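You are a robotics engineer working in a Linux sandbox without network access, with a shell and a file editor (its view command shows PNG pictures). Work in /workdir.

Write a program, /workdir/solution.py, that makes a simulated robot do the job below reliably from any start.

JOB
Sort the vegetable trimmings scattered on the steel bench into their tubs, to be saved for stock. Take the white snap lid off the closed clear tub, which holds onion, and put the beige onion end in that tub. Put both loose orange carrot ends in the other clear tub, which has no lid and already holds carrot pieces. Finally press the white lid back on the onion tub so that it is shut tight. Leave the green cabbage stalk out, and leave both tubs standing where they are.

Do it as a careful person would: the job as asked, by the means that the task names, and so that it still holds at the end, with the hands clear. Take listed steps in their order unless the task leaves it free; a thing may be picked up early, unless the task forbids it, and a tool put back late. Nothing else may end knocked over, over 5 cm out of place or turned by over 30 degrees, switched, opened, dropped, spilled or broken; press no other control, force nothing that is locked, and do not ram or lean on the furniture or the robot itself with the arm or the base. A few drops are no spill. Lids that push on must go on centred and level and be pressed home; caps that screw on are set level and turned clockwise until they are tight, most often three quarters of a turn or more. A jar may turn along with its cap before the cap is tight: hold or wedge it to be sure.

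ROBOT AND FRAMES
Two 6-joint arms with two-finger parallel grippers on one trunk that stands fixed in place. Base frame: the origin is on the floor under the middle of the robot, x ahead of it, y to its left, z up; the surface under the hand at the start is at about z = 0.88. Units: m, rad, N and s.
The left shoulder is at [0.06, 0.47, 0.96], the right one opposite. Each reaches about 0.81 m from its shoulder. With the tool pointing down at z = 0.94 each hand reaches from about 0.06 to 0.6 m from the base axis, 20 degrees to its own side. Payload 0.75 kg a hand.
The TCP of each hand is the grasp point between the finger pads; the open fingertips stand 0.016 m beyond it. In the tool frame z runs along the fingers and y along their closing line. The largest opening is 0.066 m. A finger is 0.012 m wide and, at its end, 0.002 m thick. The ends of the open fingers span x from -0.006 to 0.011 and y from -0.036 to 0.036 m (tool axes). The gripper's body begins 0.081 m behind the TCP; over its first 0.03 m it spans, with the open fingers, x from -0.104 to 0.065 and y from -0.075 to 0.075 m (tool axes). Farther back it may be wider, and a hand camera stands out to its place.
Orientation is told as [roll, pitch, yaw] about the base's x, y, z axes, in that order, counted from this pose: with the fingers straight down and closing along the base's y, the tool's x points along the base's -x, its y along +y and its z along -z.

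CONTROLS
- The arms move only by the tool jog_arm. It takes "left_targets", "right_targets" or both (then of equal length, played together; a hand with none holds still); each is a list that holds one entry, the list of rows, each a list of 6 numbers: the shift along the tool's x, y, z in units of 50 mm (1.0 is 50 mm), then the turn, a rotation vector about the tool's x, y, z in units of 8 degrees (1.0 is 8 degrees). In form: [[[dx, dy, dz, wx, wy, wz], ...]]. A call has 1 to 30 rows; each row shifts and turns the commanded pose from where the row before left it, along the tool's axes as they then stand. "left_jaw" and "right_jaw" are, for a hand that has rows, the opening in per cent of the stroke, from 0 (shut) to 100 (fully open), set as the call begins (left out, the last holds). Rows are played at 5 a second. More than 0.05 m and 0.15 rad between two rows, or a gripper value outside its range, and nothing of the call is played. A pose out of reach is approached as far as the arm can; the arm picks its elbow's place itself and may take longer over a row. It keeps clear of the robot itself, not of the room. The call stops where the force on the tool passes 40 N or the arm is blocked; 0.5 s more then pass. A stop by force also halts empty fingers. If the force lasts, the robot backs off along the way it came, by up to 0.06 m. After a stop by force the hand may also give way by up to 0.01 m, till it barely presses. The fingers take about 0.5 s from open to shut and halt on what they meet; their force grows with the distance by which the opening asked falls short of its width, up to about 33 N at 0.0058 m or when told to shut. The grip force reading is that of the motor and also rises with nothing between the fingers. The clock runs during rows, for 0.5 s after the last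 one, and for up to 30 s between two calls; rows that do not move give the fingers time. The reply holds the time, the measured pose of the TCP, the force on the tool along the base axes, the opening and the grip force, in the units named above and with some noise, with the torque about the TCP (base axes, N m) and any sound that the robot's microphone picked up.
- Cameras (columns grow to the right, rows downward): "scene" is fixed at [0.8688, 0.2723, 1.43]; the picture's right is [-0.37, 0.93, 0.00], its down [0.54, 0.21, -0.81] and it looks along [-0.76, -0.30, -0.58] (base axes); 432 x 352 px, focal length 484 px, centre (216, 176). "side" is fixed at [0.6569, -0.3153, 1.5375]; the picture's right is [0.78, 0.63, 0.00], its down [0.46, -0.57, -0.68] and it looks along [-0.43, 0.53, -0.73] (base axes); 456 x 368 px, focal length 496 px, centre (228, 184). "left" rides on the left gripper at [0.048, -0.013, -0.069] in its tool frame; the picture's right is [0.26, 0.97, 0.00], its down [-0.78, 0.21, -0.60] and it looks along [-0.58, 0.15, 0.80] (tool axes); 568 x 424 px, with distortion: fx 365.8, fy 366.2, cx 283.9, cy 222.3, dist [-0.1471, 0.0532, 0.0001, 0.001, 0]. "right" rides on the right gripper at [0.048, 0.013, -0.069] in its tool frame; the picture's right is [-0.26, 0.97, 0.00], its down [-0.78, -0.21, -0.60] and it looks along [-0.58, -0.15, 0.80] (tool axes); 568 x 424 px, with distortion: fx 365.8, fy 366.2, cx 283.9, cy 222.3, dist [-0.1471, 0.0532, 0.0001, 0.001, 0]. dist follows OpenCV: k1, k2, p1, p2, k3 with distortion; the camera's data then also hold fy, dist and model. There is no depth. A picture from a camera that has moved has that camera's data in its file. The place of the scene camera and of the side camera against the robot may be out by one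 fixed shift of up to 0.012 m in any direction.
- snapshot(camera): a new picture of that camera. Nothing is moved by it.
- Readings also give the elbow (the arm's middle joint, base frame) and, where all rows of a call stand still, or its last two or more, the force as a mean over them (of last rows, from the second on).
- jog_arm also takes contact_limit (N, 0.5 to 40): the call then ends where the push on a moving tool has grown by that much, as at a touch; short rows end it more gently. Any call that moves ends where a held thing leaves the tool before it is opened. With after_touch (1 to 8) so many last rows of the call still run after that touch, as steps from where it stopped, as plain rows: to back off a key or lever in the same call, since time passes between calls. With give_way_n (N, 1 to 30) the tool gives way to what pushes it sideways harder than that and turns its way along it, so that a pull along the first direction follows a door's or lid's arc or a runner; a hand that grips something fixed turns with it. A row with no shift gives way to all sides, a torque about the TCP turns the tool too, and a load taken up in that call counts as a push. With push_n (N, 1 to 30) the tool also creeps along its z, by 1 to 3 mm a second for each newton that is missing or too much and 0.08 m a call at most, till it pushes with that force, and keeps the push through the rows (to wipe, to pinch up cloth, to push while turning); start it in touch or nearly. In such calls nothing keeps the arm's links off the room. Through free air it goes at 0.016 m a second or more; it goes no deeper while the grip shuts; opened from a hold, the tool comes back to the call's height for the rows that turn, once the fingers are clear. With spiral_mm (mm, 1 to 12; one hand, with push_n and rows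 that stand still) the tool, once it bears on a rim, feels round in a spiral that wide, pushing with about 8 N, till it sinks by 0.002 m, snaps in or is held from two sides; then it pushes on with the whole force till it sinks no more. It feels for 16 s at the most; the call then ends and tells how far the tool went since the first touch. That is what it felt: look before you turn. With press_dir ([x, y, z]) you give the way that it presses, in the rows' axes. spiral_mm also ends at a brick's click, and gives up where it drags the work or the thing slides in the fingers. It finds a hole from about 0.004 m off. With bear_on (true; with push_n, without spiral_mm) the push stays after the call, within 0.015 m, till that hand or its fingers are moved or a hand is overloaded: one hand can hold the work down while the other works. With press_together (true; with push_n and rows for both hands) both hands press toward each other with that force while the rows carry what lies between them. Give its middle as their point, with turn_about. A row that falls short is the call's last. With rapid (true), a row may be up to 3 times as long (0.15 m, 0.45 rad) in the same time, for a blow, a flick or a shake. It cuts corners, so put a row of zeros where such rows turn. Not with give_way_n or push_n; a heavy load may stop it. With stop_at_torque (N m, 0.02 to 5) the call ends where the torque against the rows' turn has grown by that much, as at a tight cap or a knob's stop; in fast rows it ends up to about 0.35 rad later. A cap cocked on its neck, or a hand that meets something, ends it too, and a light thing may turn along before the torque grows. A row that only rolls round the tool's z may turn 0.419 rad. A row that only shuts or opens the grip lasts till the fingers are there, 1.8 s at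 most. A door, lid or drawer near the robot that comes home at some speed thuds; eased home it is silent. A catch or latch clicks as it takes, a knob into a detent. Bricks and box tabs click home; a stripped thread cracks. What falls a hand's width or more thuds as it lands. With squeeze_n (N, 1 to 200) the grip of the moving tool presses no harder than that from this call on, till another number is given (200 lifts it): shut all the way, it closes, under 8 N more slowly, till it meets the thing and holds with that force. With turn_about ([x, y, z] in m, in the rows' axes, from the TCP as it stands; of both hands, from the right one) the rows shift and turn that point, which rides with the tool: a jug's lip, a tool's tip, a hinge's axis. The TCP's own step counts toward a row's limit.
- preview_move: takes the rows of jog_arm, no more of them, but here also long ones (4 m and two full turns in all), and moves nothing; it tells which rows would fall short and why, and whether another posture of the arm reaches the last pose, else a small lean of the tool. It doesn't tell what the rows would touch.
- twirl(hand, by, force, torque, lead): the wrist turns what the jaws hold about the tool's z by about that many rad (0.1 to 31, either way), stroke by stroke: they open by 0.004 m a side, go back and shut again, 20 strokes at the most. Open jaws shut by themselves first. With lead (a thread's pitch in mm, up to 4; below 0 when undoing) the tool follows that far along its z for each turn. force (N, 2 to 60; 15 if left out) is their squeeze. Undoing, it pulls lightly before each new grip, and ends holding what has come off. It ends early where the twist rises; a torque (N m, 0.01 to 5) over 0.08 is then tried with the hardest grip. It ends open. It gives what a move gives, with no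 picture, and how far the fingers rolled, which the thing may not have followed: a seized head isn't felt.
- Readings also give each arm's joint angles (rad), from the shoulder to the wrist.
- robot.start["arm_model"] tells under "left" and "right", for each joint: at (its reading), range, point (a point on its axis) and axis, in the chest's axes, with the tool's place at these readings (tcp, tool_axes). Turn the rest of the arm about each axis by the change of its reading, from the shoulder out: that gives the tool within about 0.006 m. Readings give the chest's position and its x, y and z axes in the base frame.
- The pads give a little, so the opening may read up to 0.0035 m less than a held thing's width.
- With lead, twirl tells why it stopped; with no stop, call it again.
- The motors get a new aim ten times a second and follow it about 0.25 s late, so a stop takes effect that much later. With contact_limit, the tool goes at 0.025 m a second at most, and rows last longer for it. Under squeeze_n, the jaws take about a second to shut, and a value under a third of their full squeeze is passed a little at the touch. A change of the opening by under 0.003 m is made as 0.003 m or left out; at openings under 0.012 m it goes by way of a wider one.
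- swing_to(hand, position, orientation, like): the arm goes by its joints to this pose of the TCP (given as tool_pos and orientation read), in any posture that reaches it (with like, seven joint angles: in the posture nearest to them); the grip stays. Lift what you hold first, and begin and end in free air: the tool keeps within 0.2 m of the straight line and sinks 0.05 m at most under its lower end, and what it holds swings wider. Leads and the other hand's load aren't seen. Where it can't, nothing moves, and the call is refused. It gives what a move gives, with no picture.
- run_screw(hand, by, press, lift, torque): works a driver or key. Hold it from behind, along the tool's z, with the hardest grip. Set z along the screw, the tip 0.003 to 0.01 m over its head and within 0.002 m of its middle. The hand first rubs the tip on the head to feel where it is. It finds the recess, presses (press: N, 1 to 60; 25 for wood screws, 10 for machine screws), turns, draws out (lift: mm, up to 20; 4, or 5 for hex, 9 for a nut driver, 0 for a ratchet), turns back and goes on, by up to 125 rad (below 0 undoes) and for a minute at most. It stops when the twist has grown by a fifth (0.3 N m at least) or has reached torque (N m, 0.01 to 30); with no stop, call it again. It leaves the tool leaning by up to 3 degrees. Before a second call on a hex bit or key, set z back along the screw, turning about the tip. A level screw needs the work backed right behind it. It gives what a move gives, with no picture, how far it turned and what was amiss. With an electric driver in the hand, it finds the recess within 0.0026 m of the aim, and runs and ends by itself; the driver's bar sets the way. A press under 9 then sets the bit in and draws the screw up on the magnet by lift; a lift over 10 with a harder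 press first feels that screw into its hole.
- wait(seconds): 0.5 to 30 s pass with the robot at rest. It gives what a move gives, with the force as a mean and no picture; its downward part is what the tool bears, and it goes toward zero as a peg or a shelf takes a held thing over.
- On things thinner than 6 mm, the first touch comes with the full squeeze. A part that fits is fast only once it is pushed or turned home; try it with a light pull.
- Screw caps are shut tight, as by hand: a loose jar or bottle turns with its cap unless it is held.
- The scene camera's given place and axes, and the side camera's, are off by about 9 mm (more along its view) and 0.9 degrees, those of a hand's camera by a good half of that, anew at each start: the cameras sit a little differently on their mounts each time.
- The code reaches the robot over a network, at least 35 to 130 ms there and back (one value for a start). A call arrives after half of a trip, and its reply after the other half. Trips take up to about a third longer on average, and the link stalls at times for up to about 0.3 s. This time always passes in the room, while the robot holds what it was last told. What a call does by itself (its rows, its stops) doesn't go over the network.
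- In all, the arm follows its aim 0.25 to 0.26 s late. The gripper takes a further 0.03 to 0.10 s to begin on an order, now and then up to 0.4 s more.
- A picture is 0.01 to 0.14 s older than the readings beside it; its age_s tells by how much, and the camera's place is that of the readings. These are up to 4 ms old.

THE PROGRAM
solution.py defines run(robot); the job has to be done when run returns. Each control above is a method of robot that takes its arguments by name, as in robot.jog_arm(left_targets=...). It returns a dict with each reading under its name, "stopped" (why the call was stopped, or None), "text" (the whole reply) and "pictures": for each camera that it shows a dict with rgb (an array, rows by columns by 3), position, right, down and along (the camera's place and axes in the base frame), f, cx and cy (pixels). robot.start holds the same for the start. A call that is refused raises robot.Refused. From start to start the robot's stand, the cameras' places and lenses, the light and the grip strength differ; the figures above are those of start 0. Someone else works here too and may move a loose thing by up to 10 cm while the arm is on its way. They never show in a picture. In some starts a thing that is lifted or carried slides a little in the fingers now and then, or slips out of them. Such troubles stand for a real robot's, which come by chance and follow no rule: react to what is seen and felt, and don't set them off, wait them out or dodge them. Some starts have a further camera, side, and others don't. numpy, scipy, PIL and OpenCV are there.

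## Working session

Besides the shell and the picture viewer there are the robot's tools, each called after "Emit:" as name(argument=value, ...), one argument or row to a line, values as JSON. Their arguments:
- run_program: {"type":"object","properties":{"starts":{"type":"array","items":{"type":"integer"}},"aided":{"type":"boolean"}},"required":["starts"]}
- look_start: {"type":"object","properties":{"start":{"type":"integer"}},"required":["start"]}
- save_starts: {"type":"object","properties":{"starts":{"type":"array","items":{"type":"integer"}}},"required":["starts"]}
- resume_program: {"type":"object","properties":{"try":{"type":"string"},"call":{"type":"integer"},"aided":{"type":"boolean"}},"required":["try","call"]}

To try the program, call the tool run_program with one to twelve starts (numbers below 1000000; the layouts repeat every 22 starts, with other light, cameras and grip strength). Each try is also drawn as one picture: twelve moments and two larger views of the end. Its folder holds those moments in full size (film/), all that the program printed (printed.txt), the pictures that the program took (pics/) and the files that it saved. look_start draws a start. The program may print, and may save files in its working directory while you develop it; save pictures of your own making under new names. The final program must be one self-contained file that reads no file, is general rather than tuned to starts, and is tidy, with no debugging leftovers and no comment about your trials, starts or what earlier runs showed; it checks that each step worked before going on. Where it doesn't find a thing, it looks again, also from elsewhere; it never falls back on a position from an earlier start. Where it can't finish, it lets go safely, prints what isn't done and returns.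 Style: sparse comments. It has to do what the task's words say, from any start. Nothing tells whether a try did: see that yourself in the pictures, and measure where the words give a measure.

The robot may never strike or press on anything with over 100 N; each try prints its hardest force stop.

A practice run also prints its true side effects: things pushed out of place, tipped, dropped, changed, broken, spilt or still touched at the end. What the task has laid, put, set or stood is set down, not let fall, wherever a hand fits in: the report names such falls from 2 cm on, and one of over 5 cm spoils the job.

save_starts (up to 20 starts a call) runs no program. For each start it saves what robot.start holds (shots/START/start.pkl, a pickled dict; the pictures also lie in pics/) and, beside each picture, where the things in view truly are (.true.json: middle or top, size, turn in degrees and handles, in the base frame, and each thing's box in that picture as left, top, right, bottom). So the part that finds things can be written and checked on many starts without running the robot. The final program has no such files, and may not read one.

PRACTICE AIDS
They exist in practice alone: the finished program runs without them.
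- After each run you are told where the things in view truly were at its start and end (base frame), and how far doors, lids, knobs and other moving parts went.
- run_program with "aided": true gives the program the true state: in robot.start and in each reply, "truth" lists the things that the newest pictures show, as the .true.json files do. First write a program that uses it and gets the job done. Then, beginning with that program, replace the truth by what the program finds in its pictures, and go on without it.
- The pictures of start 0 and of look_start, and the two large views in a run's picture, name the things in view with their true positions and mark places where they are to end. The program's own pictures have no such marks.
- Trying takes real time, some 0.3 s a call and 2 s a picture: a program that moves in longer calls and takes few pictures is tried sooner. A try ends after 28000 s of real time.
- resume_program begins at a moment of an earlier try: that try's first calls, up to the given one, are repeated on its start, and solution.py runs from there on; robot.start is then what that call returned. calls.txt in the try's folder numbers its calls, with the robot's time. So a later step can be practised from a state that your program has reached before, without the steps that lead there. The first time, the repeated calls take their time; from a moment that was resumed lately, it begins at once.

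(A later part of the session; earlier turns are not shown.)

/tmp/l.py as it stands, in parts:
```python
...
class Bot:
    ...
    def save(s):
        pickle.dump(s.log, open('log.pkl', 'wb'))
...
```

```bash
cd /workdir; cat src/g_job.py; cat src/x11.py
```

```text
# The job

SURVEY = [(.40, 0.), (.40, .20), (.40, .38), (.30, .10), (.30, .28), (.52, .12), (.30, -.08), (.28, .45), (.52, .32)]
ANGLES = [dict(dip=85), dict(dip=65, roll=-70, skew=15), dict(dip=65, roll=80, skew=-10)]
INWARD = {'left': -80, 'right': 100}
STAND_OFF = (4, .11, .085, 35, 0)
CONTENTS = BENCH + .042


def inward(arm):
    return heading(INWARD[arm.name])


def seated(lid):
    return np.linalg.norm(lid.tilt) < np.radians(2.5)


class Job(Rig):
    def __init__(self, robot):
        super().__init__(robot)
        self.tubs, self.sightings, self.home, self.white = {}, [], None, None
        self.lid_edge = self.lid_slope = None
        self.to_do = {'open': 'take the lid off', 'onion': 'put the onion end in its tub',
                      'carrot': 'put both carrot ends in their tub', 'shut': 'press the lid back on'}

    # Finding the tubs and the lid

    def survey(self, arm):
        for x, y in SURVEY:
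            view = self.look_at(arm, np.array([x, y * arm.side, BENCH]), .35)
            if view:
                yield view

    def around(self, arm, centre, distance=.24):
        for angle in ANGLES:
            view = self.look_at(arm, centre, distance, **angle)
            if view:
                yield view

    def find_shut_tub(self):
        """Finds the lidded tub and, from several views of it, the arms' joint offsets."""
        for _ in range(3):
            for view in self.survey(self.left):
                for found in search(view, SHUT_TUB)[:2]:
                    if self.calibrate_on(found.centre):
                        return
        raise Failed('the tub with the white lid was not found')

    def calibrate_on(self, centre):
        group, before = [], [arm.offset for arm in self.arms]
        for arm in self.arms:
            fits = [Fit(view, SHUT_TUB, centre, .015, .06) for view in self.around(arm, centre - UP * .02)]
            note('circle', [(round(f.share, 2), len(f.points)) for f in fits])
            self.park(arm)
            if sum(fit.good for fit in fits) < 2:
                break
            group += [fit for fit in fits if fit.good]
            centre = calibrate(self.arms, self.sightings + [group])[-1]
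            note('cal', centre, np.degrees(arm.offset).round(1), np.round([np.median(np.abs(fit.misses(centre))) for fit in group], 1), round(arm.eye.quality, 2))
            if max(np.median(np.abs(fit.misses(centre))) for fit in group) > 4:
                break
        else:
            self.sightings.append(group)
            self.tubs['onion'], self.home, self.white = centre, centre, white_of(group[0])
            return True
        self.left.offset, self.right.offset = before
        return False

    def see_open_tub(self, view, centre):
        fit = Fit(view, OPEN_TUB, centre, [.01, .01, .003], .012)
        note('open tub', (fit.centre - centre) * 1000, round(fit.share, 2), len(fit.points))
        return at_height(fit.centre, LID_Z) if fit.good and len(fit.points) > (36 if fit.share > .8 else 55) else None

    def find_open_tub(self, kind):
        """Looks where the tub was last, then all over the bench, and once more with an empty hand."""
        def places():
            if kind in self.tubs:
                yield self.tubs[kind]
            for view in self.survey(self.left):
                for found in search(view, OPEN_TUB):
                    if all(apart(found.centre, tub) > .11 for other, tub in self.tubs.items() if other != kind):
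                        yield at_height(found.centre, LID_Z)

        for place in places():
            for view in self.around(self.left, place - UP * .04, .25):
                centre = self.see_open_tub(view, place)
                if centre is not None:
                    self.tubs[kind] = centre
                    return centre
        if self.holds_piece():
            self.set_down_piece()
            return self.find_open_tub(kind)
        raise Failed(f'the open {kind} tub was not found')

    def find_lid_on_tub(self):
        """The lid's pose as the right hand sees it, averaged over two views."""
        def places():
            yield self.tubs['onion']
            for view in self.survey(self.right):
                yield from (found.centre for found in search(view, SHUT_TUB))

        for place in places():
            fits = (Fit(view, LID, at_height(place, LID_Z + .002), [.016, .016, .003], .07) for view in self.around(self.right, place, .2))
            fits = list(itertools.islice((fit for fit in fits if fit.good and fit.is_plain()), 2))
            note('lid', [((f.centre - place).round(4) * 1000, np.degrees(f.tilt).round(1), round(f.share, 2)) for f in fits])
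            if len(fits) == 2 and apart(fits[0].centre, fits[1].centre) < .01:
                lid = fits[1]
                lid.centre, lid.tilt = (fits[0].centre + lid.centre) / 2, (fits[0].tilt + lid.tilt) / 2
                if seated(lid) or apart(lid.centre, self.tubs['onion']) > TUB_R:
                    self.tubs['onion'] = at_height(lid.centre, LID_Z)
                return lid
        raise Failed('the lid is not on its tub')

    # Taking the lid off

    def rim_pose(self, arm, centre, r, dz, dip):
        """The hand on its side, its lower fingertip r from the lid's axis and dz above its middle."""
        R = pointing(INWARD[arm.name], dip, -90 * arm.side)
        return centre - inward(arm) * r + UP * dz - R @ arm.lower_tip(), R

    def along_rim(self, centres, *stages, free=False):
        """Moves the lower fingertips through stages of (rows, r, dz, dip, inward push).
        Moves that are `free` of any touch teach the joints' dead bands."""
        paths, loads = {}, {}
        for arm, centre in centres.items():
            path, pushes = [arm.q], [arm.load[:3] @ inward(arm)]
            for rows, r, dz, dip, push in stages:
                path += arm.line(*self.rim_pose(arm, centre, r, dz, dip), rows=rows, start=path[-1], about=arm.lower_tip())
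                pushes += list(np.linspace(pushes[-1], push, rows + 1)[1:])
            paths[arm], loads[arm] = path[1:], [np.r_[inward(arm) * push, arm.lower_tip()] for push in pushes[1:]]
        self.play(paths, loads=None if free else loads)
        note('rim', stages[-1], [((arm.fingertip() - centres[arm]) * 1000 @ np.array([-inward(arm), np.cross(UP, inward(arm)), UP]).T).round(1) for arm in centres])

    def reach_rim(self, arm):
        """Brings a fingertip up to the skirt; returns the lid's middle as this hand sees it, or None."""
        centre, fits = self.tubs['onion'], []
        self.travel(arm, *self.rim_pose(arm, centre, *STAND_OFF[1:4]), jaw=OPEN)
        for spread, r, dz, dip in ((.018, .105, .05, 22), (.007, .085, .02, 15), (.004, .072, -.005, 14)):
            fit = Fit(self.look(arm), SHUT_TUB, centre, spread, 3.5 * spread)
            note('side', ((fit.centre - centre) * 1000).round(1), np.degrees(fit.tilt).round(1), round(fit.share, 2), len(fit.points))
            if not fit.good or apart(fit.centre, centre) > 2.5 * spread:
                return None
            fits.append(fit)
            centre = calibrate(self.arms, self.sightings + [fits])[-1]
            self.move(arm, *self.rim_pose(arm, centre, r, dz, dip), step=.015)
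        self.sightings.append(fits)
        return centre

    def reach_both_sides(self):
        centres = {}
        for arm in (self.right, self.left):
            centres[arm] = self.reach_rim(arm)
            if centres[arm] is None:
                return None
        return self.beside_rim(centres)

    def beside_rim(self, centres):
        """Holds both fingertips just off the skirt and finds the lid afresh; None if it is not there."""
        self.along_rim(centres, (4, .072, -.008, 14, 0), free=True)
        fits = {arm: Fit(self.look(arm), SHUT_TUB, centre, [.005, .005, .002], .012) for arm, centre in centres.items()}
        note('near', [(((f.centre - centres[a]) * 1000).round(1), round(f.share, 2), np.degrees(Fit(f.view, LID, f.centre, .003, .05).tilt).round(1)) for a, f in fits.items()])
        if all(fit.good and apart(fit.centre, centres[arm]) < .016 for arm, fit in fits.items()):
            self.tubs['onion'] = at_height(fits[self.left].centre, LID_Z)
            return {arm: fit.centre for arm, fit in fits.items()}
        return None

    def leave_rim(self):
        for arm in self.arms:
            if arm.pose()[0][2] < RIM + .06:
                self.shift(arm, -inward(arm) * .02, step=.007, jaw=OPEN)
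                self.shift(arm, -inward(arm) * .02 + UP * .09)
            self.park(arm)

    def pry(self, centres, push):
        """The lower fingertips hold the wall just under the skirt, and a turn of the wrists levers the lid up."""
        self.sounds = ''
        for r in (.070, .063):
            self.along_rim(centres, (3, r, -.010, 8, 0), free=True)
        for stage in ((3, .056, -.010, 8, 0), (4, .056, .001, 8, 0)):
            self.along_rim(centres, stage)
        back = inward(self.right) * np.clip((self.home - self.tubs['onion']) @ inward(self.right), -.004, .004)
        centres = {arm: centre + back for arm, centre in centres.items()}
        self.along_rim(centres, (3, .054, .001, 8, push))
        r = np.mean([(centre - arm.fingertip()) @ inward(arm) for arm, centre in centres.items()])
        if r > .048:
            self.along_rim(centres, (4, r, .001, 38, push), (1, r, .001, 38, push), (1, r, -.003, 38, 4), (4, .055, -.009, 8, 0))
        note('PRY', push, r, self.sounds)
        return 'pop' in self.sounds

    def pinch_lid(self, centres):
        """The left fingertip pins the loose lid inside the far rim while the right hand gets under the near edge."""
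        left, right = self.arms
        pin, lift = {left: centres[left]}, {right: centres[right]}
        self.along_rim(pin, (4, .072, .02, 30, 0), (4, .046, .017, 38, 0), free=True)
        self.along_rim(pin, (4, .045, .008, 38, 0))
        self.press(left, *self.rim_pose(left, centres[left], .045, .006, 38), -UP * 4, left.lower_tip())
        for r, dz in ((.080, -.010), (.073, -.010), (.073, .004), (.072, -.010), (.064, -.010)):
            self.along_rim(lift, (3, r, dz, 18, 0), free=True)
        for stage in ((3, .0555, -.010, 18, 0), (7, .055, .009, 18, 0), (4, .047, .009, 18, 0)):
            self.along_rim(lift, stage)
        self.grip(right, 0, squeeze_n=30)
        self.along_rim(pin, (3, .05, .03, 38, 0), STAND_OFF)
        self.lid_edge, self.lid_slope = np.array([.003, 0, 0]), np.radians(20)
        if self.holds_lid():
            self.along_rim(lift, (4, .032, .055, 12, 0), (4, .032, .095, 8, 0))
        return self.holds_lid()

    def holds_lid(self):
        return .003 < self.right.width < .014

    def open_tub(self):
        pushes, loose = [10, 12, 14, 16, 18, 20, 22, 25, 28], False
        for _ in range(6):
            centres = self.reach_both_sides()
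            while centres and pushes and not loose:
                loose = self.pry(centres, pushes.pop(0))
                centres = self.beside_rim(centres)
            tru('popped')
            if centres and loose and self.pinch_lid(centres):
                self.shift(self.right, -inward(self.right) * .2, step=.015)
                self.find_open_tub('onion')
                return
            self.leave_rim()
            if loose:
                self.centre_lid()
                self.park(self.right)
            elif pushes:
                self.find_shut_tub()
            else:
                break
        raise Failed('the lid did not come off')

    # Sorting

    def pieces(self, view):
        note('pieces', [(p.kind, p.whole, p.centre[:2].round(3), round(p.across % 180), round(float(p.redness), 2)) for p in find_pieces(view, self.white, self.tubs.values())])
        return find_pieces(view, self.white, self.tubs.values())

    def find_piece(self, kind):
        partly = None
        for view in self.survey(self.left):
            for piece in sorted(self.pieces(view), key=lambda piece: -piece.redness):
                if piece.kind == kind and piece.whole:
                    return piece
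                if piece.kind == kind:
                    partly = piece
        return partly

    def find_leftover(self, kind):
        pieces = (piece for view in itertools.islice(self.survey(self.left), 3) for piece in self.pieces(view))
        return next((piece for piece in pieces if piece.kind == kind and piece.whole and piece.redness > .04), None)

    def solids(self, pieces=(), but=None):
        tubs = [(tub, TUB_R, RIM) for kind, tub in self.tubs.items() if kind != but]
        return tubs + [(piece.centre, .018, BENCH + .02) for piece in pieces]

    def holds_piece(self):
        if not .008 < self.left.width < .05:
            self.left.held = None
        return self.left.held is not None

    def pick(self, piece):
        left, others = self.left, []
        for _ in range(4):
            p, R, opening = plan_grasp(left, piece, self.solids(others))
            self.travel(left, p + way_out(R) * .1, R, jaw=OPEN)
            others = self.pieces(self.look(left))
            alike = [other for other in others if other.kind == piece.kind]
            if not alike:
                return False
            last, piece = piece, min(alike, key=lambda other: apart(other.centre, piece.centre))
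            others.remove(piece)
            if apart(last.centre, piece.centre) < .012 and abs(np.sin(np.radians(last.across - piece.across))) < .25:
                break
        else:
            return False
        p, R, opening = plan_grasp(left, piece, self.solids(others))
        self.travel(left, p + way_out(R) * .07, R, jaw=opening)
        self.move(left, p + way_out(R) * .025, R, step=.015)
        self.move(left, p, R, step=.008, touching=True)
        note('grasp miss', (left.pose()[0] - p) * 1000)
        self.grip(left, 0, hold=5, squeeze_n=14)
        outline = piece.points[cv2.convexHull(piece.points[:, :2].astype(np.float32), returnPoints=False)[:, 0]]
        left.held = (piece.centre + np.r_[outline * .7 - UP * .009, outline, outline * .7 + UP * .009] - p) @ R
        self.taken_at = p, R
        self.move(left, p + way_out(R) * .13, R, step=.015)
        return self.holds_piece()

    def hover_over(self, kind):
        """Brings the piece over its tub; returns the pose in which to let go of it."""
        left, sure = self.left, False
        for _ in range(4):
            if not self.holds_piece():
                break
            tub = self.tubs[kind]
            p, R = plan_release(left, tub, self.solids(but=kind))
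            self.travel(left, p + way_out(R) * .12, R)
            seen = self.see_open_tub(self.look(left), tub)
            if seen is not None and apart(seen, tub) < .02:
                self.tubs[kind] = seen
                return p + seen - tub, R
            if sure:
                return p, R
            sure = apart(self.find_open_tub(kind), tub) < .01
        return None

    def put(self, kind):
        left, pose = self.left, self.hover_over(kind)
        if pose is None:
            return False
        p, R = pose
        way = way_out(R)
        self.move(left, p + way * .075, R, step=.015)
        self.move(left, p + way * .035, R, step=.012)
        free = max(CONTENTS - (p + left.held @ R.T)[:, 2].min(), 0) if self.holds_piece() else .035
        self.move(left, p + way * free, R, step=.005, touching=True, contact_limit=25)
        if free > 0:
            self.move(left, p, R, step=.005, touching=True, contact_limit=5)
        above = left.pose()[0][2] - p[2] - free
        note('put miss', (left.pose()[0] - p) * 1000)
        tru('put')
        placed = self.holds_piece() and above < .015
        if placed:
            self.grip(left, left.width + .007)
            left.held = None
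        self.move(left, p + way * .12, R, step=.012)
        return placed and self.stood_still(kind)

    def stood_still(self, kind):
        tub = self.tubs[kind]
        seen = self.see_open_tub(self.look(self.left), tub)
        return apart(self.find_open_tub(kind) if seen is None else seen, tub) < .025

    def sort(self, kind, count):
        """True once `count` pieces are in their tub and the bench shows no more of them."""
        for _ in range(count + 9):
            if not self.holds_piece():
                piece = self.find_piece(kind) if count > 0 else self.find_leftover(kind)
                if piece is None:
                    return count <= 0
                if not self.pick(piece):
                    continue
            count -= self.put(kind)
        self.set_down_piece()
        return False

    def set_down_piece(self):
        if self.holds_piece():
            p, R = self.taken_at
            self.travel(self.left, p + way_out(R) * .1, R)
            self.move(self.left, p, R, step=.006, touching=True, contact_limit=8)
            self.grip(self.left, self.left.width + .015)
            self.left.held = None
            self.move(self.left, p + way_out(R) * .13, R)

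    # Putting the lid back

    def see_held_lid(self):
        """Finds how the lid hangs in the right hand: its slope, and its near edge in tool axes."""
        (p, R), ahead = self.right.pose(), inward(self.right)
        tilt = np.cross(UP, ahead)[:2] * self.lid_slope
        fit = Fit(self.look(self.left), LID, p + R @ self.lid_edge + tilted(tilt) @ ahead * LID_R, .008, .09, tilt)
        across = tilted(fit.tilt) @ ahead
        note('held lid', ((fit.centre - across * LID_R - p) @ R * 1000).round(1), np.degrees(fit.tilt).round(1), round(fit.share, 2), len(fit.points))
        if fit.share > .5:
            self.lid_edge, self.lid_slope = (fit.centre - across * LID_R - p) @ R * [1, 0, 1], -np.arcsin(across[2])

    def lid_pose(self, tub, lift):
        """The right hand's pose with its fingertips over the near rim and the lid `lift` above touching it."""
        R = pointing(INWARD['right'], 8, 90)
        edge = at_height(tub, RIM + .005 + lift + .08 * np.tan(self.lid_slope))
        tips = .063 - .05 * (1 - np.cos(self.lid_slope))
        return edge - inward(self.right) * (tips + TIP[2] - self.lid_edge[2]) - R @ self.lid_edge, R

    def lay_lid(self, tub):
        """Lays the lid on the rim, off centre, so that the lower finger can sink away beside the tub."""
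        right = self.right
        self.move(right, *self.lid_pose(tub, .045), step=.015)
        for lift in (.016, .003):
            self.see_held_lid()
            self.move(right, *self.lid_pose(tub, lift), step=.005, touching=lift < .01)
        tru('touch')
        self.grip(right, .026)
        tru('open')
        self.along_rim({right: tub}, (7, .064, -.002, 18, 0))
        self.grip(right, .05, hold=2)
        self.along_rim({right: tub}, (2, .066, -.017, 18, 0))
        tru('down')
        self.along_rim({right: tub}, (4, .10, -.015, 22, 0), (4, .12, .085, 35, 0))
        tru('out')
        self.park(self.left)

    def nudge(self, lid):
        """Pushes the lid's low, overhanging side toward the middle, till the skirt drops over the rim.
        Where it can, the other hand stands behind the tub."""
        outward = unit([lid.tilt[1], -lid.tilt[0], 0])
        way = np.clip((lid.centre - self.tubs['onion']) @ outward, .004, .03)
        arm, other = sorted(self.arms, key=lambda arm: apart(arm.shoulder, lid.centre + outward * .08))
        braced = {other: at_height(lid.centre - outward * way, LID_Z)} if outward @ inward(other) > .75 else {}
        R = pointing(bearing(lid.centre - arm.shoulder), 52)
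        points = (hand_points(0) - TIP) @ R.T
        lead = -(points[points[:, 2] < .012] @ outward).min()
        low = min(RIM - .007, lid.centre[2] - LID_R * np.linalg.norm(lid.tilt) - .003)
        p = at_height(lid.centre, low) + outward * (LID_R + lead) - R @ TIP
        if arm is self.left:
            self.park(other)
        self.travel(arm, p + outward * .026 + UP * .06, R, jaw=0)
        if braced:
            self.travel(other, *self.rim_pose(other, braced[other], *STAND_OFF[1:4]), jaw=OPEN)
            for rows, r in ((6, .08), (3, .068), (3, .056)):
                self.along_rim(braced, (rows, r, -.018, 25, 0), free=True)
        self.move(arm, p + outward * .026, R, step=.012)
        self.move(arm, p + outward * .014, R, step=.004)
        self.move(arm, p - outward * (way + (.005 if braced else .003)), R, step=.003, touching=True)
        note('nudge', arm.name, bool(braced), outward, round(way * 1000), (arm.pose()[0] - p + outward * way) * 1000)
        self.shift(arm, outward * .012, step=.004, touching=True)
        self.shift(arm, UP * .07)
        if braced:
            self.along_rim(braced, (4, .085, -.016, 25, 0), STAND_OFF)
        tru('nudged')
        if braced or arm is self.left:
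            self.park(self.left)

    def centre_lid(self):
        for _ in range(5):
            lid = self.find_lid_on_tub()
            if seated(lid):
                return lid
            self.nudge(lid)
        return self.find_lid_on_tub()

    def press_lid(self, lid):
        right = self.right
        R = pointing(bearing(lid.centre - right.shoulder), 52)
        p = at_height(lid.centre, LID_Z + .006) - R @ TIP
        self.travel(right, p + UP * .06, R, jaw=0)
        self.move(right, p + UP * .02, R)
        self.move(right, p, R, step=.005, touching=True)
        for push in range(6, 34, 3):
            depth = right.pose()[0][2]
            if depth < p[2] - .015 or not self.press(right, at_height(p, depth - .0005), R, -UP * push) or 'snap' in self.sounds:
                break
        note('SNAP', self.sounds, push)
        self.shift(right, UP * .03, step=.01)
        self.shift(right, UP * .06)

    def shut_tub(self):
        self.sounds = ''
        if self.holds_lid():
            self.lay_lid(self.find_open_tub('onion'))
        for _ in range(4):
            self.press_lid(self.centre_lid())
            lid = self.find_lid_on_tub()
            if 'snap' in self.sounds and seated(lid):
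                return
            self.nudge(lid)
        raise Failed('the lid did not snap shut')

    def do(self):
        self.park(self.right)
        self.find_shut_tub()
        self.find_open_tub('carrot')
        self.park(self.left)
        self.open_tub()
        del self.to_do['open']
        for kind, count in (('onion', 1), ('carrot', 2)):
            if self.sort(kind, count):
                del self.to_do[kind]
        self.shut_tub()
        del self.to_do['shut']
        tru('end')

    def set_down_lid(self):
        """Lays the lid on its tub or, without one, on whatever is where the tub stood."""
        if not self.holds_lid():
            return
        try:
            self.lay_lid(self.find_open_tub('onion'))
        except Failed:
            p, R = at_height(self.home, BENCH + .06) - inward(self.right) * .06, pointing(INWARD['right'], 20, 90)
            self.move(self.right, p + UP * .12, R)
            self.move(self.right, p, R, step=.005, touching=True, contact_limit=5)
            self.grip(self.right, .03)

    def clear_hands(self):
        for step in (self.set_down_piece, self.set_down_lid, self.leave_rim):
            try:
                step()
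            except (Failed, self.robot.Refused) as why:
                print('While letting go:', why)


def run(robot):
    job = Job(robot)
    try:
        job.do()
    except (Failed, robot.Refused) as why:
        print('Stopped:', why)
    job.clear_hands()
    for step in job.to_do.values():
        print('Not done:', step)
_pick = Job.pick
def pick(self, piece):
    ok = _pick(self, piece); self.n = getattr(self, 'n', 0) + 1
    self.tubs[piece.kind] = self.tubs[piece.kind] + [[.03, -.03, 0], [-.025, .02, 0], [-.05, .08, 0]][(self.n - 1) % 3]
    return ok
Job.pick = pick
```

```bash
cd /workdir; ls runs/044_start204 runs/044_start204/film | head -40; cat runs/044_start204/printed.txt | tail -30 | cut -c1-600; cat /tmp/tr.py; cat src/z_dev.py
```

```text
runs/044_start204:
calls.txt
film
film.png
log.pkl
pics
printed.txt
solution.py
trace.txt

runs/044_start204/film:
00_0s.png
01_45s.png
02_67s.png
03_103s.png
04_141s.png
05_178s.png
06_235s.png
07_294s.png
08_404s.png
09_445s.png
10_476s.png
11_508s.png
import sys,re,glob
run=glob.glob(f'/workdir/runs/{sys.argv[1]}')[0]; a=int(sys.argv[2]) if len(sys.argv)>2 else 0; b=int(sys.argv[3]) if len(sys.argv)>3 else 9999
full=len(sys.argv)>4
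n=0; last={}
for l in open(run+'/trace.txt'):
    l=l.rstrip()
    m=re.match(r'#(\d+) (\S+) (.*)',l)
    if m:
        n=int(m[1]); fn=[x for x in m[2].split('<') if x not in('play','<genexpr>','<dictcomp>','genexpr>','','do','run','call')]
        rest=m[3]
        if ' n=' not in rest:
            T=re.findall(r'([a-z ]+)=(\[[^\]]*\]/\d+)',rest); ch=[]
            for k,v in T:
                if (k,v) not in last: ch.append(k.strip()+v.replace(' ','').replace('0.','.'))
                last[(k,v)]=1
            l=f"#{n} {rest.split()[0]} pic "+' '.join(ch)
        else:
            if not full and not re.search(r"t=[\d.]+ +\S",rest): continue
            l=f"#{n} {'<'.join(fn[:2])} "+rest.replace(', ',',').replace('0.','.') if False else f"#{n} {'<'.join(fn[:2])} "+rest.replace(', ',',')
    else: l='   '+re.sub(r'\s+',' ',l).replace('array','').replace('np.float64','').replace('np.True_','T').replace('np.False_','F').replace(', ',',').replace('( ','(').replace('[ ','[')
    if a<=n<=b: print(l[:260])
import pickle, sys
np.set_printoptions(precision=4, suppress=True, linewidth=200)
class Recorder:
    def __init__(s, robot):
        s._r = robot; s.start = robot.start; s.Refused = robot.Refused; s.log = [('start', {}, robot.start)]; s.last = robot.start
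        s.f = open('trace.txt', 'w'); s.old = []
        if 'REPLAY' in globals():
            s.old = pickle.load(open(f'/workdir/runs/{REPLAY[0]}/log.pkl', 'rb'))[:REPLAY[1] + 1]
            s.start = s.last = s.old[0][2]; s.log = [s.old[0]]
    def __getattr__(s, name):
        def call(**k):
            live = len(s.log) >= len(s.old)
            if not live: assert s.old[len(s.log)][0] == name, (len(s.log), name)
            r = getattr(s._r, name)(**k) if live else s.old[len(s.log)][2]; s.log.append((name, dict(k), r))
            line = f"#{len(s.log)-1} {'<'.join(f.f_code.co_name for f in frames()[1:5])} "
            if 'left_tool_pos' in r:
                s.last = r
                for h in ('left', 'right'):
                    if h + '_targets' in k: line += f"{h} n={len(k[h+'_targets'][0])} p={r[h+'_tool_pos']} F={r[h+'_contact_force']} w={r[h+'_width']} "
                line += f"t={r['t']} {r['stopped'] or ''} {[l for l in r['text'].split(chr(10)) if not l.startswith(('t:', 'left', 'right', 'chest'))] or ''}"
            else:
                line += k.get('camera', '') + ' ' + ' '.join(f"{t['name'].replace('food ', '')}={t['centre']}/{t['tilt']}" for t in r.get('truth', []) if t['name'].startswith(('food', 'onion', 'carrot')))
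            s.f.write(line + '\n'); s.f.flush()
            if live and name == 'jog_arm' and globals().get('WATCH'):
                tru('auto')
                if WATCH is not True: s.snapshot(camera=WATCH)
            return r
        return call
    def truth(s, name):
        for n, k, r in s.log[::-1]:
            t = [t for t in r.get('truth', []) if t['name'] == name]
            if t: return t
def frames():
    f = sys._getframe(2); out = []
    while f: out.append(f); f = f.f_back
    return out
def note(*a):
    print('     ', *[np.round(x, 4) if isinstance(x, (float, np.ndarray)) else x for x in a], file=REC.f, flush=True)
def tru(tag=''):
    if 'truth' not in REC.start: return ''
    r = REC.snapshot(camera='scene'); T = r['truth']
    lid = [t for t in T if t['name'] == 'food tub lid']; tub = sorted([t for t in T if t['name'] == 'food tub'], key=lambda t: t['centre'][1])
    s = ' '.join(f"{n}{np.round(np.array(t[0]['centre']) * 1000).astype(int)}/{t[0]['tilt']}" for n, t in (('tub', tub), ('lid', lid)) if t)
    note('TRUE', tag, s); return s
_run = run
def run(robot):
    global REC
    REC = Recorder(robot)
    try: _run(REC)
    finally: pickle.dump(REC.log, open('log.pkl', 'wb'))
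```

```bash
cd /workdir; cat src/a_base.py src/b_arm.py src/f_rig.py
```

```text
"""Sorts the vegetable trimmings into their tubs and shuts the onion tub again."""
import itertools

import cv2
import numpy as np
from scipy.optimize import least_squares
from scipy.spatial.transform import Rotation

BENCH = .88
RIM = BENCH + .082
LID_Z = BENCH + .081
TUB_R, LID_R = .057, .061
UP = np.array([0., 0., 1.])
TIP = np.array([.0032, 0., .016])
OPEN = .066


class Failed(Exception):
    pass


def unit(v):
    return np.asarray(v, float) / np.linalg.norm(v)


def turn(v):
    return Rotation.from_rotvec(np.asarray(v, float)).as_matrix()


def turn_vector(R):
    return Rotation.from_matrix(R).as_rotvec()


def tilted(t):
    t = np.asarray(t, float)
    return turn(np.concatenate([t, 0 * t[..., :1]], -1))


def squared_up(M):
    u, _, v = np.linalg.svd(M)
    return u @ v


def heading(az):
    return np.array([np.cos(np.radians(az)), np.sin(np.radians(az)), 0.])


def bearing(v):
    return np.degrees(np.arctan2(v[1], v[0]))


def apart(a, b):
    return np.hypot(a[0] - b[0], a[1] - b[1])


def at_height(p, z):
    return np.array([p[0], p[1], z])


def pointing(az, dip, roll=0.):
    """Tool axes with the fingers along az and dip degrees below level; at roll 0 they close level."""
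    z = heading(az) * np.cos(np.radians(dip)) - UP * np.sin(np.radians(dip))
    y = heading(az + 90)
    return np.column_stack([np.cross(y, z), y, z]) @ turn(UP * np.radians(roll))


def tool_reading(reply, name):
    R = Rotation.from_euler('xyz', reply[name + '_orientation']).as_matrix() @ np.diag([-1., 1., -1.])
    return np.array(reply[name + '_tool_pos']), R


# Arms

class Arm:
    """One arm's kinematics. Its true joint angles are the read ones plus `offset`."""

    STIFFNESS = np.array([120., 230., 230., 70., 60., 30.])
    DEAD_BAND = np.array([[4, -4], [36, 4], [15, -3], [6, -5], [12, -2], [5, -5]]) / 1000.

    def __init__(self, start, name):
        model, chest = start['arm_model'][name], np.array(start['chest position'])
        self.name, self.side = name, 1 if name == 'left' else -1
        self.joints = [i for i, axis in enumerate(model['axis']) if any(axis)]
        self.home = np.array(model['at'])[self.joints]
        self.limits = np.array(model['range'])[self.joints]
        self.points = np.array(model['point'])[self.joints] + chest
        self.axes = np.array([unit(model['axis'][i]) for i in self.joints])
        self.tcp, self.tool = np.array(model['tcp']) + chest, squared_up(np.array(model['tool_axes']).T)
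        self.shoulder = self.points[1]
        self.offset, self.lag, self.load = np.zeros(6), self.DEAD_BAND.copy(), np.zeros(6)
        self.held = None
        self.take_readings(start)
        self.command = self.read.copy()
        self.eye = Eye(start['pictures'][name], *tool_reading(start, name))

    def take_readings(self, reply):
        angles = np.array(reply[self.name + '_joint angles'])[self.joints]
        self.read = self.solve(*tool_reading(reply, self.name), angles, margin=-.1)[0]
        self.width = reply[self.name + '_width']

    @property
    def q(self):
        return self.read + self.offset

    def pose(self, q=None):
        return self.chain(self.q if q is None else q)[:2]

    def chain(self, q):
        R, t, axes, points = np.eye(3), np.zeros(3), [], []
        for axis, point, step in zip(self.axes, self.points, turn(self.axes * (q - self.home)[:, None])):
            axes.append(R @ axis)
            points.append(R @ point + t)
            R, t = R @ step, R @ (point - step @ point) + t
        p, axes, points = R @ self.tcp + t, np.array(axes), np.array(points)
        return p, R @ self.tool, np.vstack([np.cross(axes, p - points).T, axes.T]), points

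    def solve(self, p, R, q, margin=.06):
        for _ in range(50):
            now, axes, J, _ = self.chain(q)
            miss = np.r_[p - now, .3 * turn_vector(R @ axes.T)]
            if np.linalg.norm(miss) < 1e-5:
                break
            J[3:] *= .3
            step = np.linalg.solve(J.T @ J + 1e-5 * np.eye(6), J.T @ miss)
            q = np.clip(q + step / max(1, np.abs(step).max() / .4), self.limits[:, 0] + margin, self.limits[:, 1] - margin)
        return q, np.linalg.norm(miss)

    def stretch(self, p, R):
        """Distance from shoulder to wrist. The force reading grows steeply as the arm straightens."""
        return np.linalg.norm(p + R @ self.tool.T @ (self.points[4] - self.tcp) - self.shoulder)

    def posture(self, p, R):
        """Joint angles for a pose with the elbow up and the wrist bent down, or None."""
        waist = -np.radians(bearing(p - .24 * R[:, 2] - self.shoulder))
        for forearm in (0., 1.6, -1.6):
            q = np.array([waist, .3, 1.3, forearm, 1.3, 0.])
            axes = self.pose(q)[1]
            q[5] = np.clip(np.arctan2(axes[:, 0] @ R[:, 1] - axes[:, 1] @ R[:, 0],
                                      axes[:, 0] @ R[:, 0] + axes[:, 1] @ R[:, 1]), -2.9, 2.9)
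            q, miss = self.solve(p, R, q, margin=.1)
            if miss < 1e-4 and q[4] > .25 and abs(q[3]) < 2.4:
                return q
        return None

    def line(self, p, R, step=.025, rows=None, start=None, about=TIP):
        q = self.q if start is None else start
        p0, R0 = self.pose(q)
        w = turn_vector(R0.T @ R)
        rows = rows or int(np.ceil(max(np.linalg.norm(p - p0) / step, np.linalg.norm(w) / .1, 1)))
        path = []
        for s in np.arange(1, rows + 1) / rows:
            axes = R0 @ turn(w * s)
            q = self.solve((p0 + R0 @ about) * (1 - s) + (p + R @ about) * s - axes @ about, axes, q)[0]
            path.append(q)
        return path

    def sweep(self, q):
        """A path by the joints, raised where the hand would pass low over the tubs."""
        rows = int(np.ceil(max(np.abs((q - self.q) / [.06, .06, .08, .12, .11, .13]).max(), 1)))
        path, hand = list(np.linspace(self.q, q, rows + 1)), hand_points(self.width)
        poses = [self.pose(q) for q in path]
        low = [p[2] + (hand @ R[2]).min() for p, R in poses]
        for i, (p, R) in enumerate(poses):
            floor = min(RIM + .04, low[0] + .015 * i, low[-1] + .015 * (rows - i))
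            if low[i] < floor:
                path[i] = self.solve(p + UP * (floor - low[i]), R, path[i])[0]
        return path[1:]

    def give(self, q, load):
        _, R, J, _ = self.chain(q)
        return J.T @ np.r_[load[:3], np.cross(R @ load[3:], load[:3])] / self.STIFFNESS

    def rows(self, path, loads):
        """Rows along a joint path, led by each joint's dead band and by its give under the loads
        (each a force in base axes and its point in tool axes)."""
        lag = self.read - self.command + self.give(self.q, self.load)
        last, self.way, rows = self.q, np.zeros(6, int), []
        p0, R0 = self.pose(self.command)
        for i, (q, load) in enumerate(zip(path, loads)):
            moved = np.abs(q - last) > .001
            ahead = np.where(moved, q, path[min(i + 3, len(path) - 1)]) - last
            self.way = np.where(np.abs(ahead) > .001, np.sign(ahead), self.way).astype(int)
            last = np.where(moved, q, last)
            lag = np.choose(self.way + 1, [self.lag[:, 0], lag, self.lag[:, 1]])
            self.command = q - self.offset - lag + self.give(q, load)
            p, R = self.pose(self.command)
            w = turn_vector(R0.T @ R)
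            n = int(np.ceil(max(np.linalg.norm(p - p0) / .048, np.linalg.norm(w) / .145, 1)))
            rows += [[*((R0 @ turn(w * j / n)).T @ (p - p0) / n / .05), *(np.degrees(w) / n / 8)] for j in range(n)]
            p0, R0 = p, R
        self.load, self.far = load, np.abs(path[-1] - self.q).max() > .15
        return rows

    def learn_lag(self):
        for j in np.nonzero(self.way)[0]:
            edge = int(self.way[j] > 0)
            self.lag[j, slice(None) if self.far else edge] += self.read[j] - self.command[j] - self.lag[j, edge]

    def lower_tip(self):
        """The lower fingertip, in tool axes, of a hand that lies on its side."""
        return TIP + [0, self.side * self.width / 2, 0]

    def fingertip(self):
        p, R = self.pose()
        return p + R @ self.lower_tip()


class Rig:
    """Both arms: moves, pictures and what was heard."""

    def __init__(self, robot):
        self.robot = robot
        self.left, self.right = self.arms = Arm(robot.start, 'left'), Arm(robot.start, 'right')
        self.sounds = ''

    def play(self, paths, jaw=None, loads=None, touching=False, hold=0, **options):
        """Plays joint paths together; False if the robot stopped short."""
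        rows = {arm: arm.rows(path, loads[arm] if loads else np.zeros((len(path), 6))) for arm, path in paths.items()}
        count = max(map(len, rows.values())) + hold
        for first in range(0, count, 30):
            for arm in rows:
                options[arm.name + '_targets'] = [(rows[arm] + [[0.] * 6] * count)[first:min(first + 30, count)]]
                if jaw is not None:
                    options[arm.name + '_jaw'] = float(np.clip(100 * jaw / OPEN, 0, 100))
            reply = self.robot.jog_arm(**options)
            self.sounds += ' '.join(line for line in reply['text'].split('\n') if line.startswith('heard'))
            for arm in self.arms:
                arm.take_readings(reply)
            if reply['stopped']:
                for arm in rows:
                    arm.load, arm.lag = np.zeros(6), arm.DEAD_BAND.copy()
                    arm.command = arm.read - ('measured one' not in reply['stopped']) * arm.DEAD_BAND.mean(1)
                return False
        if not touching and not loads:
            for arm in rows:
                arm.learn_lag()
        return True

    def move(self, arm, p, R, step=.025, **options):
        return self.play({arm: arm.line(p, R, step)}, **options)

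    def shift(self, arm, by, **options):
        p, R = arm.pose()
        return self.move(arm, p + by, R, **options)

    def grip(self, arm, jaw, hold=4, **options):
        return self.play({arm: [arm.q]}, jaw=jaw, hold=hold, touching=True, **options)

    def press(self, arm, p, R, force, point=TIP):
        return self.play({arm: arm.line(p, R, rows=2)}, loads={arm: [np.r_[force, point]] * 2})

    def travel(self, arm, p, R, **options):
        q = arm.posture(p, R)
        if q is None:
            raise Failed(f'the {arm.name} arm cannot reach where it has to go')
        if not self.play({arm: arm.sweep(q)}, **options):
            self.shift(arm, UP * .03)
            if not self.play({arm: arm.sweep(q)}, **options):
                raise Failed(f'the {arm.name} arm is blocked')

    def park(self, arm):
        az = -20 * arm.side
        self.travel(arm, at_height(arm.shoulder, BENCH + .27) + heading(az) * .26, pointing(az, 90), jaw=OPEN)

    def look(self, arm):
        picture = self.robot.snapshot(camera=arm.name)['pictures'][arm.name]
        if arm.eye.quality < .7 and arm.width > OPEN - .001:
            arm.eye = max(arm.eye, Eye(picture, *arm.pose(arm.read)), key=lambda eye: eye.quality)
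        return View(picture, arm)

    def look_at(self, arm, target, distance, dip=90, roll=0, skew=0):
        """A picture with the target clear of the fingers and their load; the tool leans as far as the reach needs."""
        sight = arm.eye.R @ unit([0 if arm.held is None else .5, -.3, 1])
        for lean in range(0, 50, 5):
            R = pointing(bearing(target - arm.shoulder) + skew * arm.side, dip - lean, -roll * arm.side)
            p = target - R @ (sight * distance + arm.eye.p)
            if arm.stretch(p, R) < .53 and arm.posture(p, R) is not None:
                self.travel(arm, p, R, jaw=OPEN if arm.held is None else None)
                return self.look(arm)
        return None
```

View /workdir/runs/044_start204/film.png

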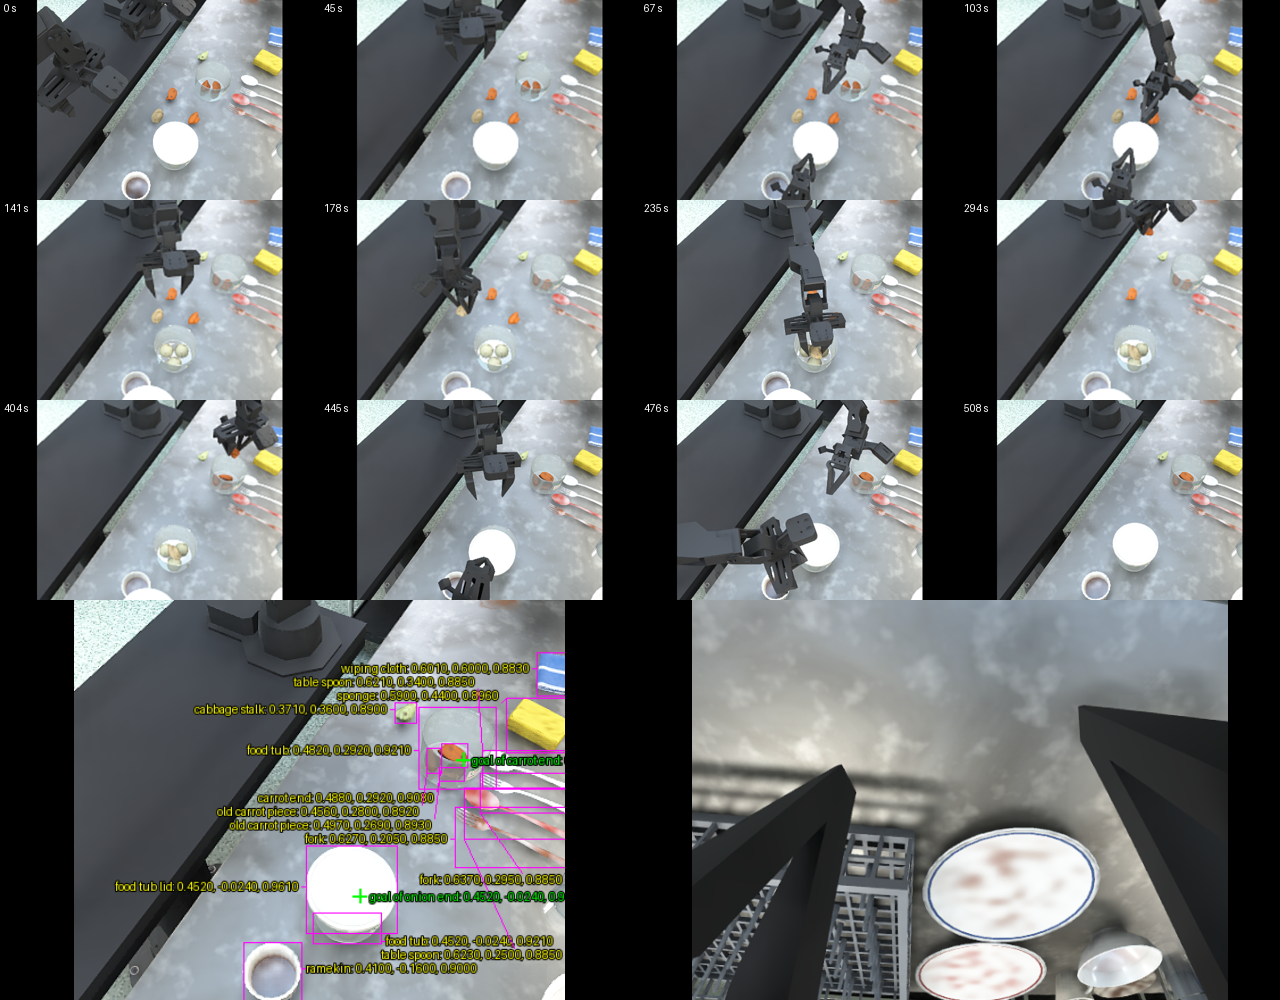

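```bash
cd /workdir; grep -l "leant\|struck\|bumped" runs/*/trace.txt | sed 's/.trace.txt//' | tr '\n' ' '; echo; grep -h -o "\['the [^]]*\]" runs/0[2-4]*/trace.txt | sed 's/[0-9]\+/N/g' | sort | uniq -c; sed -n 1,60p runs/042_start204/calls.txt | cut -c1-200 | sed -n 30,50p; cat src/e_pieces.py
```

```text
runs/044_start204 
      1 ['the left wrist leant on something, up to N N']
30 65.2 s snapshot
31 67.9 s jog_arm
32 70.5 s jog_arm
33 70.7 s snapshot
34 73.5 s jog_arm
35 73.6 s snapshot
36 76.8 s jog_arm
37 76.9 s snapshot
38 80.0 s jog_arm
39 81.5 s jog_arm
40 81.6 s snapshot
41 83.0 s snapshot
42 85.6 s jog_arm
43 86.8 s jog_arm
44 88.1 s jog_arm
45 89.5 s jog_arm
46 91.0 s jog_arm
47 93.6 s jog_arm
48 95.1 s jog_arm
49 95.2 s snapshot
50 96.3 s snapshot
# Trimmings, and hand poses to take and release them

def log_colour(view):
    return np.log(cv2.GaussianBlur(view.rgb.astype(np.float32), (0, 0), 1) + 8)


def white_of(fit):
    uv = fit.view.project(fit.centre + CIRCLE * .035 + UP * .003)
    return np.median(sample(log_colour(fit.view), uv)[sample(fit.view.free, uv) > 0], 0)


class Piece:
    def __init__(self, kind, points, whole, redness):
        self.kind, self.whole, self.redness, self.centre = kind, whole, redness, points.mean(0)
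        self.points = points[::9] - self.centre
        self.across = bearing(np.linalg.eigh(np.cov(points[:, :2].T))[1][:, 0])

    def width(self, az):
        return np.ptp(self.points @ heading(az))


def find_pieces(view, white, tubs):
    """Trimmings in a view, by colour and size on a map of the bench with 1 mm cells."""
    grid = np.stack(np.meshgrid(np.arange(.14, .68, .001), np.arange(-.35, .65, .001), [BENCH + .01], indexing='ij'), -1)[:, :, 0]
    uv = view.project(grid)
    r, g, b = np.moveaxis(sample(log_colour(view), uv) - white, -1, 0)
    red, yellow, seen = r - g, g - b, sample(view.free, uv) > .99
    plain = seen.copy()
    for tub, h in itertools.product(tubs, np.linspace(BENCH + .01, RIM, 8)):
        crossing = grid + (view.p - grid) * (h - grid[0, 0, 2]) / (view.p[2] - grid[0, 0, 2])
        plain &= np.linalg.norm(crossing[..., :2] - tub[:2], axis=-1) > TUB_R - .004
    colours = dict(carrot=(red > .25) & (yellow > .27), onion=(red > 0) & (red < .22) & (yellow > .125) & (yellow < .4),
                   cabbage=(red <= 0) & (yellow > .125) & (yellow < .4))
    disc, pieces = cv2.getStructuringElement(cv2.MORPH_ELLIPSE, (9, 9)), []
    bright_yellow = cv2.erode(((red < .22) & (yellow > .42) & seen).astype(np.uint8), disc)
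    mirrored_yellow = cv2.dilate(bright_yellow, disc, iterations=4) > 0
    for kind, mask in colours.items():
        mask = cv2.morphologyEx((mask & seen).astype(np.uint8), cv2.MORPH_OPEN, disc)
        count, labels = cv2.connectedComponents(cv2.morphologyEx(mask, cv2.MORPH_CLOSE, disc))
        for label in range(1, count):
            blob = (labels == label).astype(np.uint8)
            around = cv2.dilate(blob, disc) > 0
            points, whole = grid[blob > 0], plain[around].all()
            if not (450 if whole else 200) < len(points) < 3600:
                continue
            ring = (cv2.dilate(blob, disc, iterations=2) > around) & seen
            if not ring.any() or np.median(yellow[blob > 0]) < np.percentile(yellow[ring], 40) + .08:
                continue
            if kind != 'carrot' and mirrored_yellow[blob > 0].any():
                continue
            pieces.append(Piece(kind, points, whole, np.median(red[blob > 0])))
    return [piece for piece in pieces if min(apart(piece.centre, tub) for tub in tubs) > TUB_R]


def hand_points(width):
    fingers = [[x, s * (width / 2 + .002 + .45 * min(back, .065)), .016 - back] for s in (-1, 1) for back in np.arange(0, .09, .005)
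               for x in (-.002 - .35 * min(back, .065), .003, .008 + .25 * min(back, .065))]
    rail = itertools.product((-.03, 0, .03), np.linspace(-.075, .075, 7), (-.081, -.111))
    mount = itertools.product(np.linspace(-.104, .065, 9), (-.04, 0, .04), (-.081, -.111))
    camera = itertools.product((.035, .065), (-.035, 0, .035), (-.062,))
    return np.array([*fingers, *rail, *mount, *camera])


def clearance(points, solids=(), inside=None):
    """Least gap from a set of points to upright cylinders (centre, radius, top) and to the wall of the tub it reaches into."""
    gaps = [np.ones(points.shape[:-1])]
    for centre, radius, top in solids:
        out, over = np.linalg.norm(points[..., :2] - centre[:2], axis=-1) - radius, points[..., 2] - top
        gaps.append(np.where((out > 0) & (over > 0), np.hypot(out, over), np.maximum(out, over)))
    if inside is not None:
        over = points[..., 2] - RIM
        room = TUB_R - .002 + .085 * np.minimum(over, 0) - np.linalg.norm(points[..., :2] - inside[:2], axis=-1)
        gaps.append(np.where((room > 0) & (over > 0), np.hypot(room, over), np.maximum(room, over)))
    return np.min(gaps, (0, -1))


def excess(value, limit, scale):
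    return (np.maximum(value - limit, 0) / scale) ** 2


def cheapest(arm, options):
    """The first reachable of (cost, p, R, ...) by cost, counting the arm's stretch and the turn of the hand."""
    now = arm.pose()[1]
    costs = [cost + excess(arm.stretch(p, R), .53, .018) + .3 * np.linalg.norm(turn_vector(R.T @ now)) for cost, p, R, *_ in options]
    for i in np.argsort(costs)[:150]:
        _, p, R, *rest = options[i]
        q = arm.posture(p, R)
        if q is not None and arm.solve(p + way_out(R) * .1, R, q)[1] < 1e-4 and abs(q[5]) < 2.7:
            note('plan', round(costs[i], 1), round(options[i][0], 1), 'lean', round(np.degrees(np.arccos(-R[2, 2]))), 'z', p[2], 'stretch', arm.stretch(p, R))
            return p, R, *rest
    raise Failed('no hand pose reaches there')


def way_out(R):
    return unit(.5 * UP - R[:, 2])


def plan_grasp(arm, piece, solids):
    options = []
    for twist, flip, lean, cant in itertools.product((0, -15, 15, -30, 30, -50, 50), (0, 180), range(-40, 41, 10), (0, -8, 8, -18, 18)):
        opening = min(OPEN, piece.width(piece.across + twist) + .028)
        R = pointing(piece.across + twist + flip - 90, 90 - lean) @ turn([np.radians(cant), 0, 0])
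        points = hand_points(opening) @ R.T
        p = at_height(piece.centre, BENCH - (hand_points(opening - .028) @ R[2]).min())
        p[:2] -= R[:2, 2] * (p[2] - piece.centre[2]) / -R[2, 2] + R[:2, 0] * TIP[0]
        gap = min(clearance(p + points + way_out(R) * back, solids) for back in (0, .03, .06))
        options.append(((twist / 20) ** 2 + (lean / 25) ** 2 + (cant / 5) ** 2 + excess(-gap, -.012, .004), p, R, opening))
    return cheapest(arm, options)


def plan_release(arm, tub, solids):
    """A hand pose that holds the piece as low in the tub as the fingers fit."""
    options, hand = [], hand_points(arm.width + .006)
    spots = np.array(list(itertools.product(np.arange(-.024, .025, .006), np.arange(-.024, .025, .006), np.arange(0, .035, .005))))
    for lean, roll, skew in itertools.product(range(5, 41, 5), range(-180, 180, 30), (-20, 0, 20)):
        R = pointing(bearing(tub - arm.shoulder) + skew, 90 - lean, roll)
        fingers, piece = hand @ R.T, arm.held @ R.T
        p = at_height(tub, BENCH + .024 - piece[:, 2].min()) + spots
        cost = excess(-clearance(p[:, None] + fingers, solids, tub), -.005, .0015) + excess(-clearance(p[:, None] + piece, (), tub), -.005, .0015)
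        cost += ((p[:, 2] + piece[:, 2].mean() - BENCH - .02) / .012) ** 2 + (spots[:, :2] ** 2).sum(1) / .025 ** 2
        options.append((cost.min(), p[cost.argmin()], R))
    return cheapest(arm, options)
```

```bash
cd /workdir; python3 -c "
from PIL import Image
a=[Image.open('runs/044_start204/film/'+n) for n in ('02_67s.png','03_103s.png')]
print([x.size for x in a])
w=sum(x.size[0] for x in a); im=Image.new('RGB',(w,a[0].size[1]))
o=0
for x in a: im.paste(x,(o,0)); o+=x.size[0]
im=im.resize((im.size[0]*1600//im.size[0],im.size[1]*1600//im.size[0]),Image.LANCZOS); im.save('/tmp/v.png')"
```

```text
[(640, 400), (640, 400)]
```

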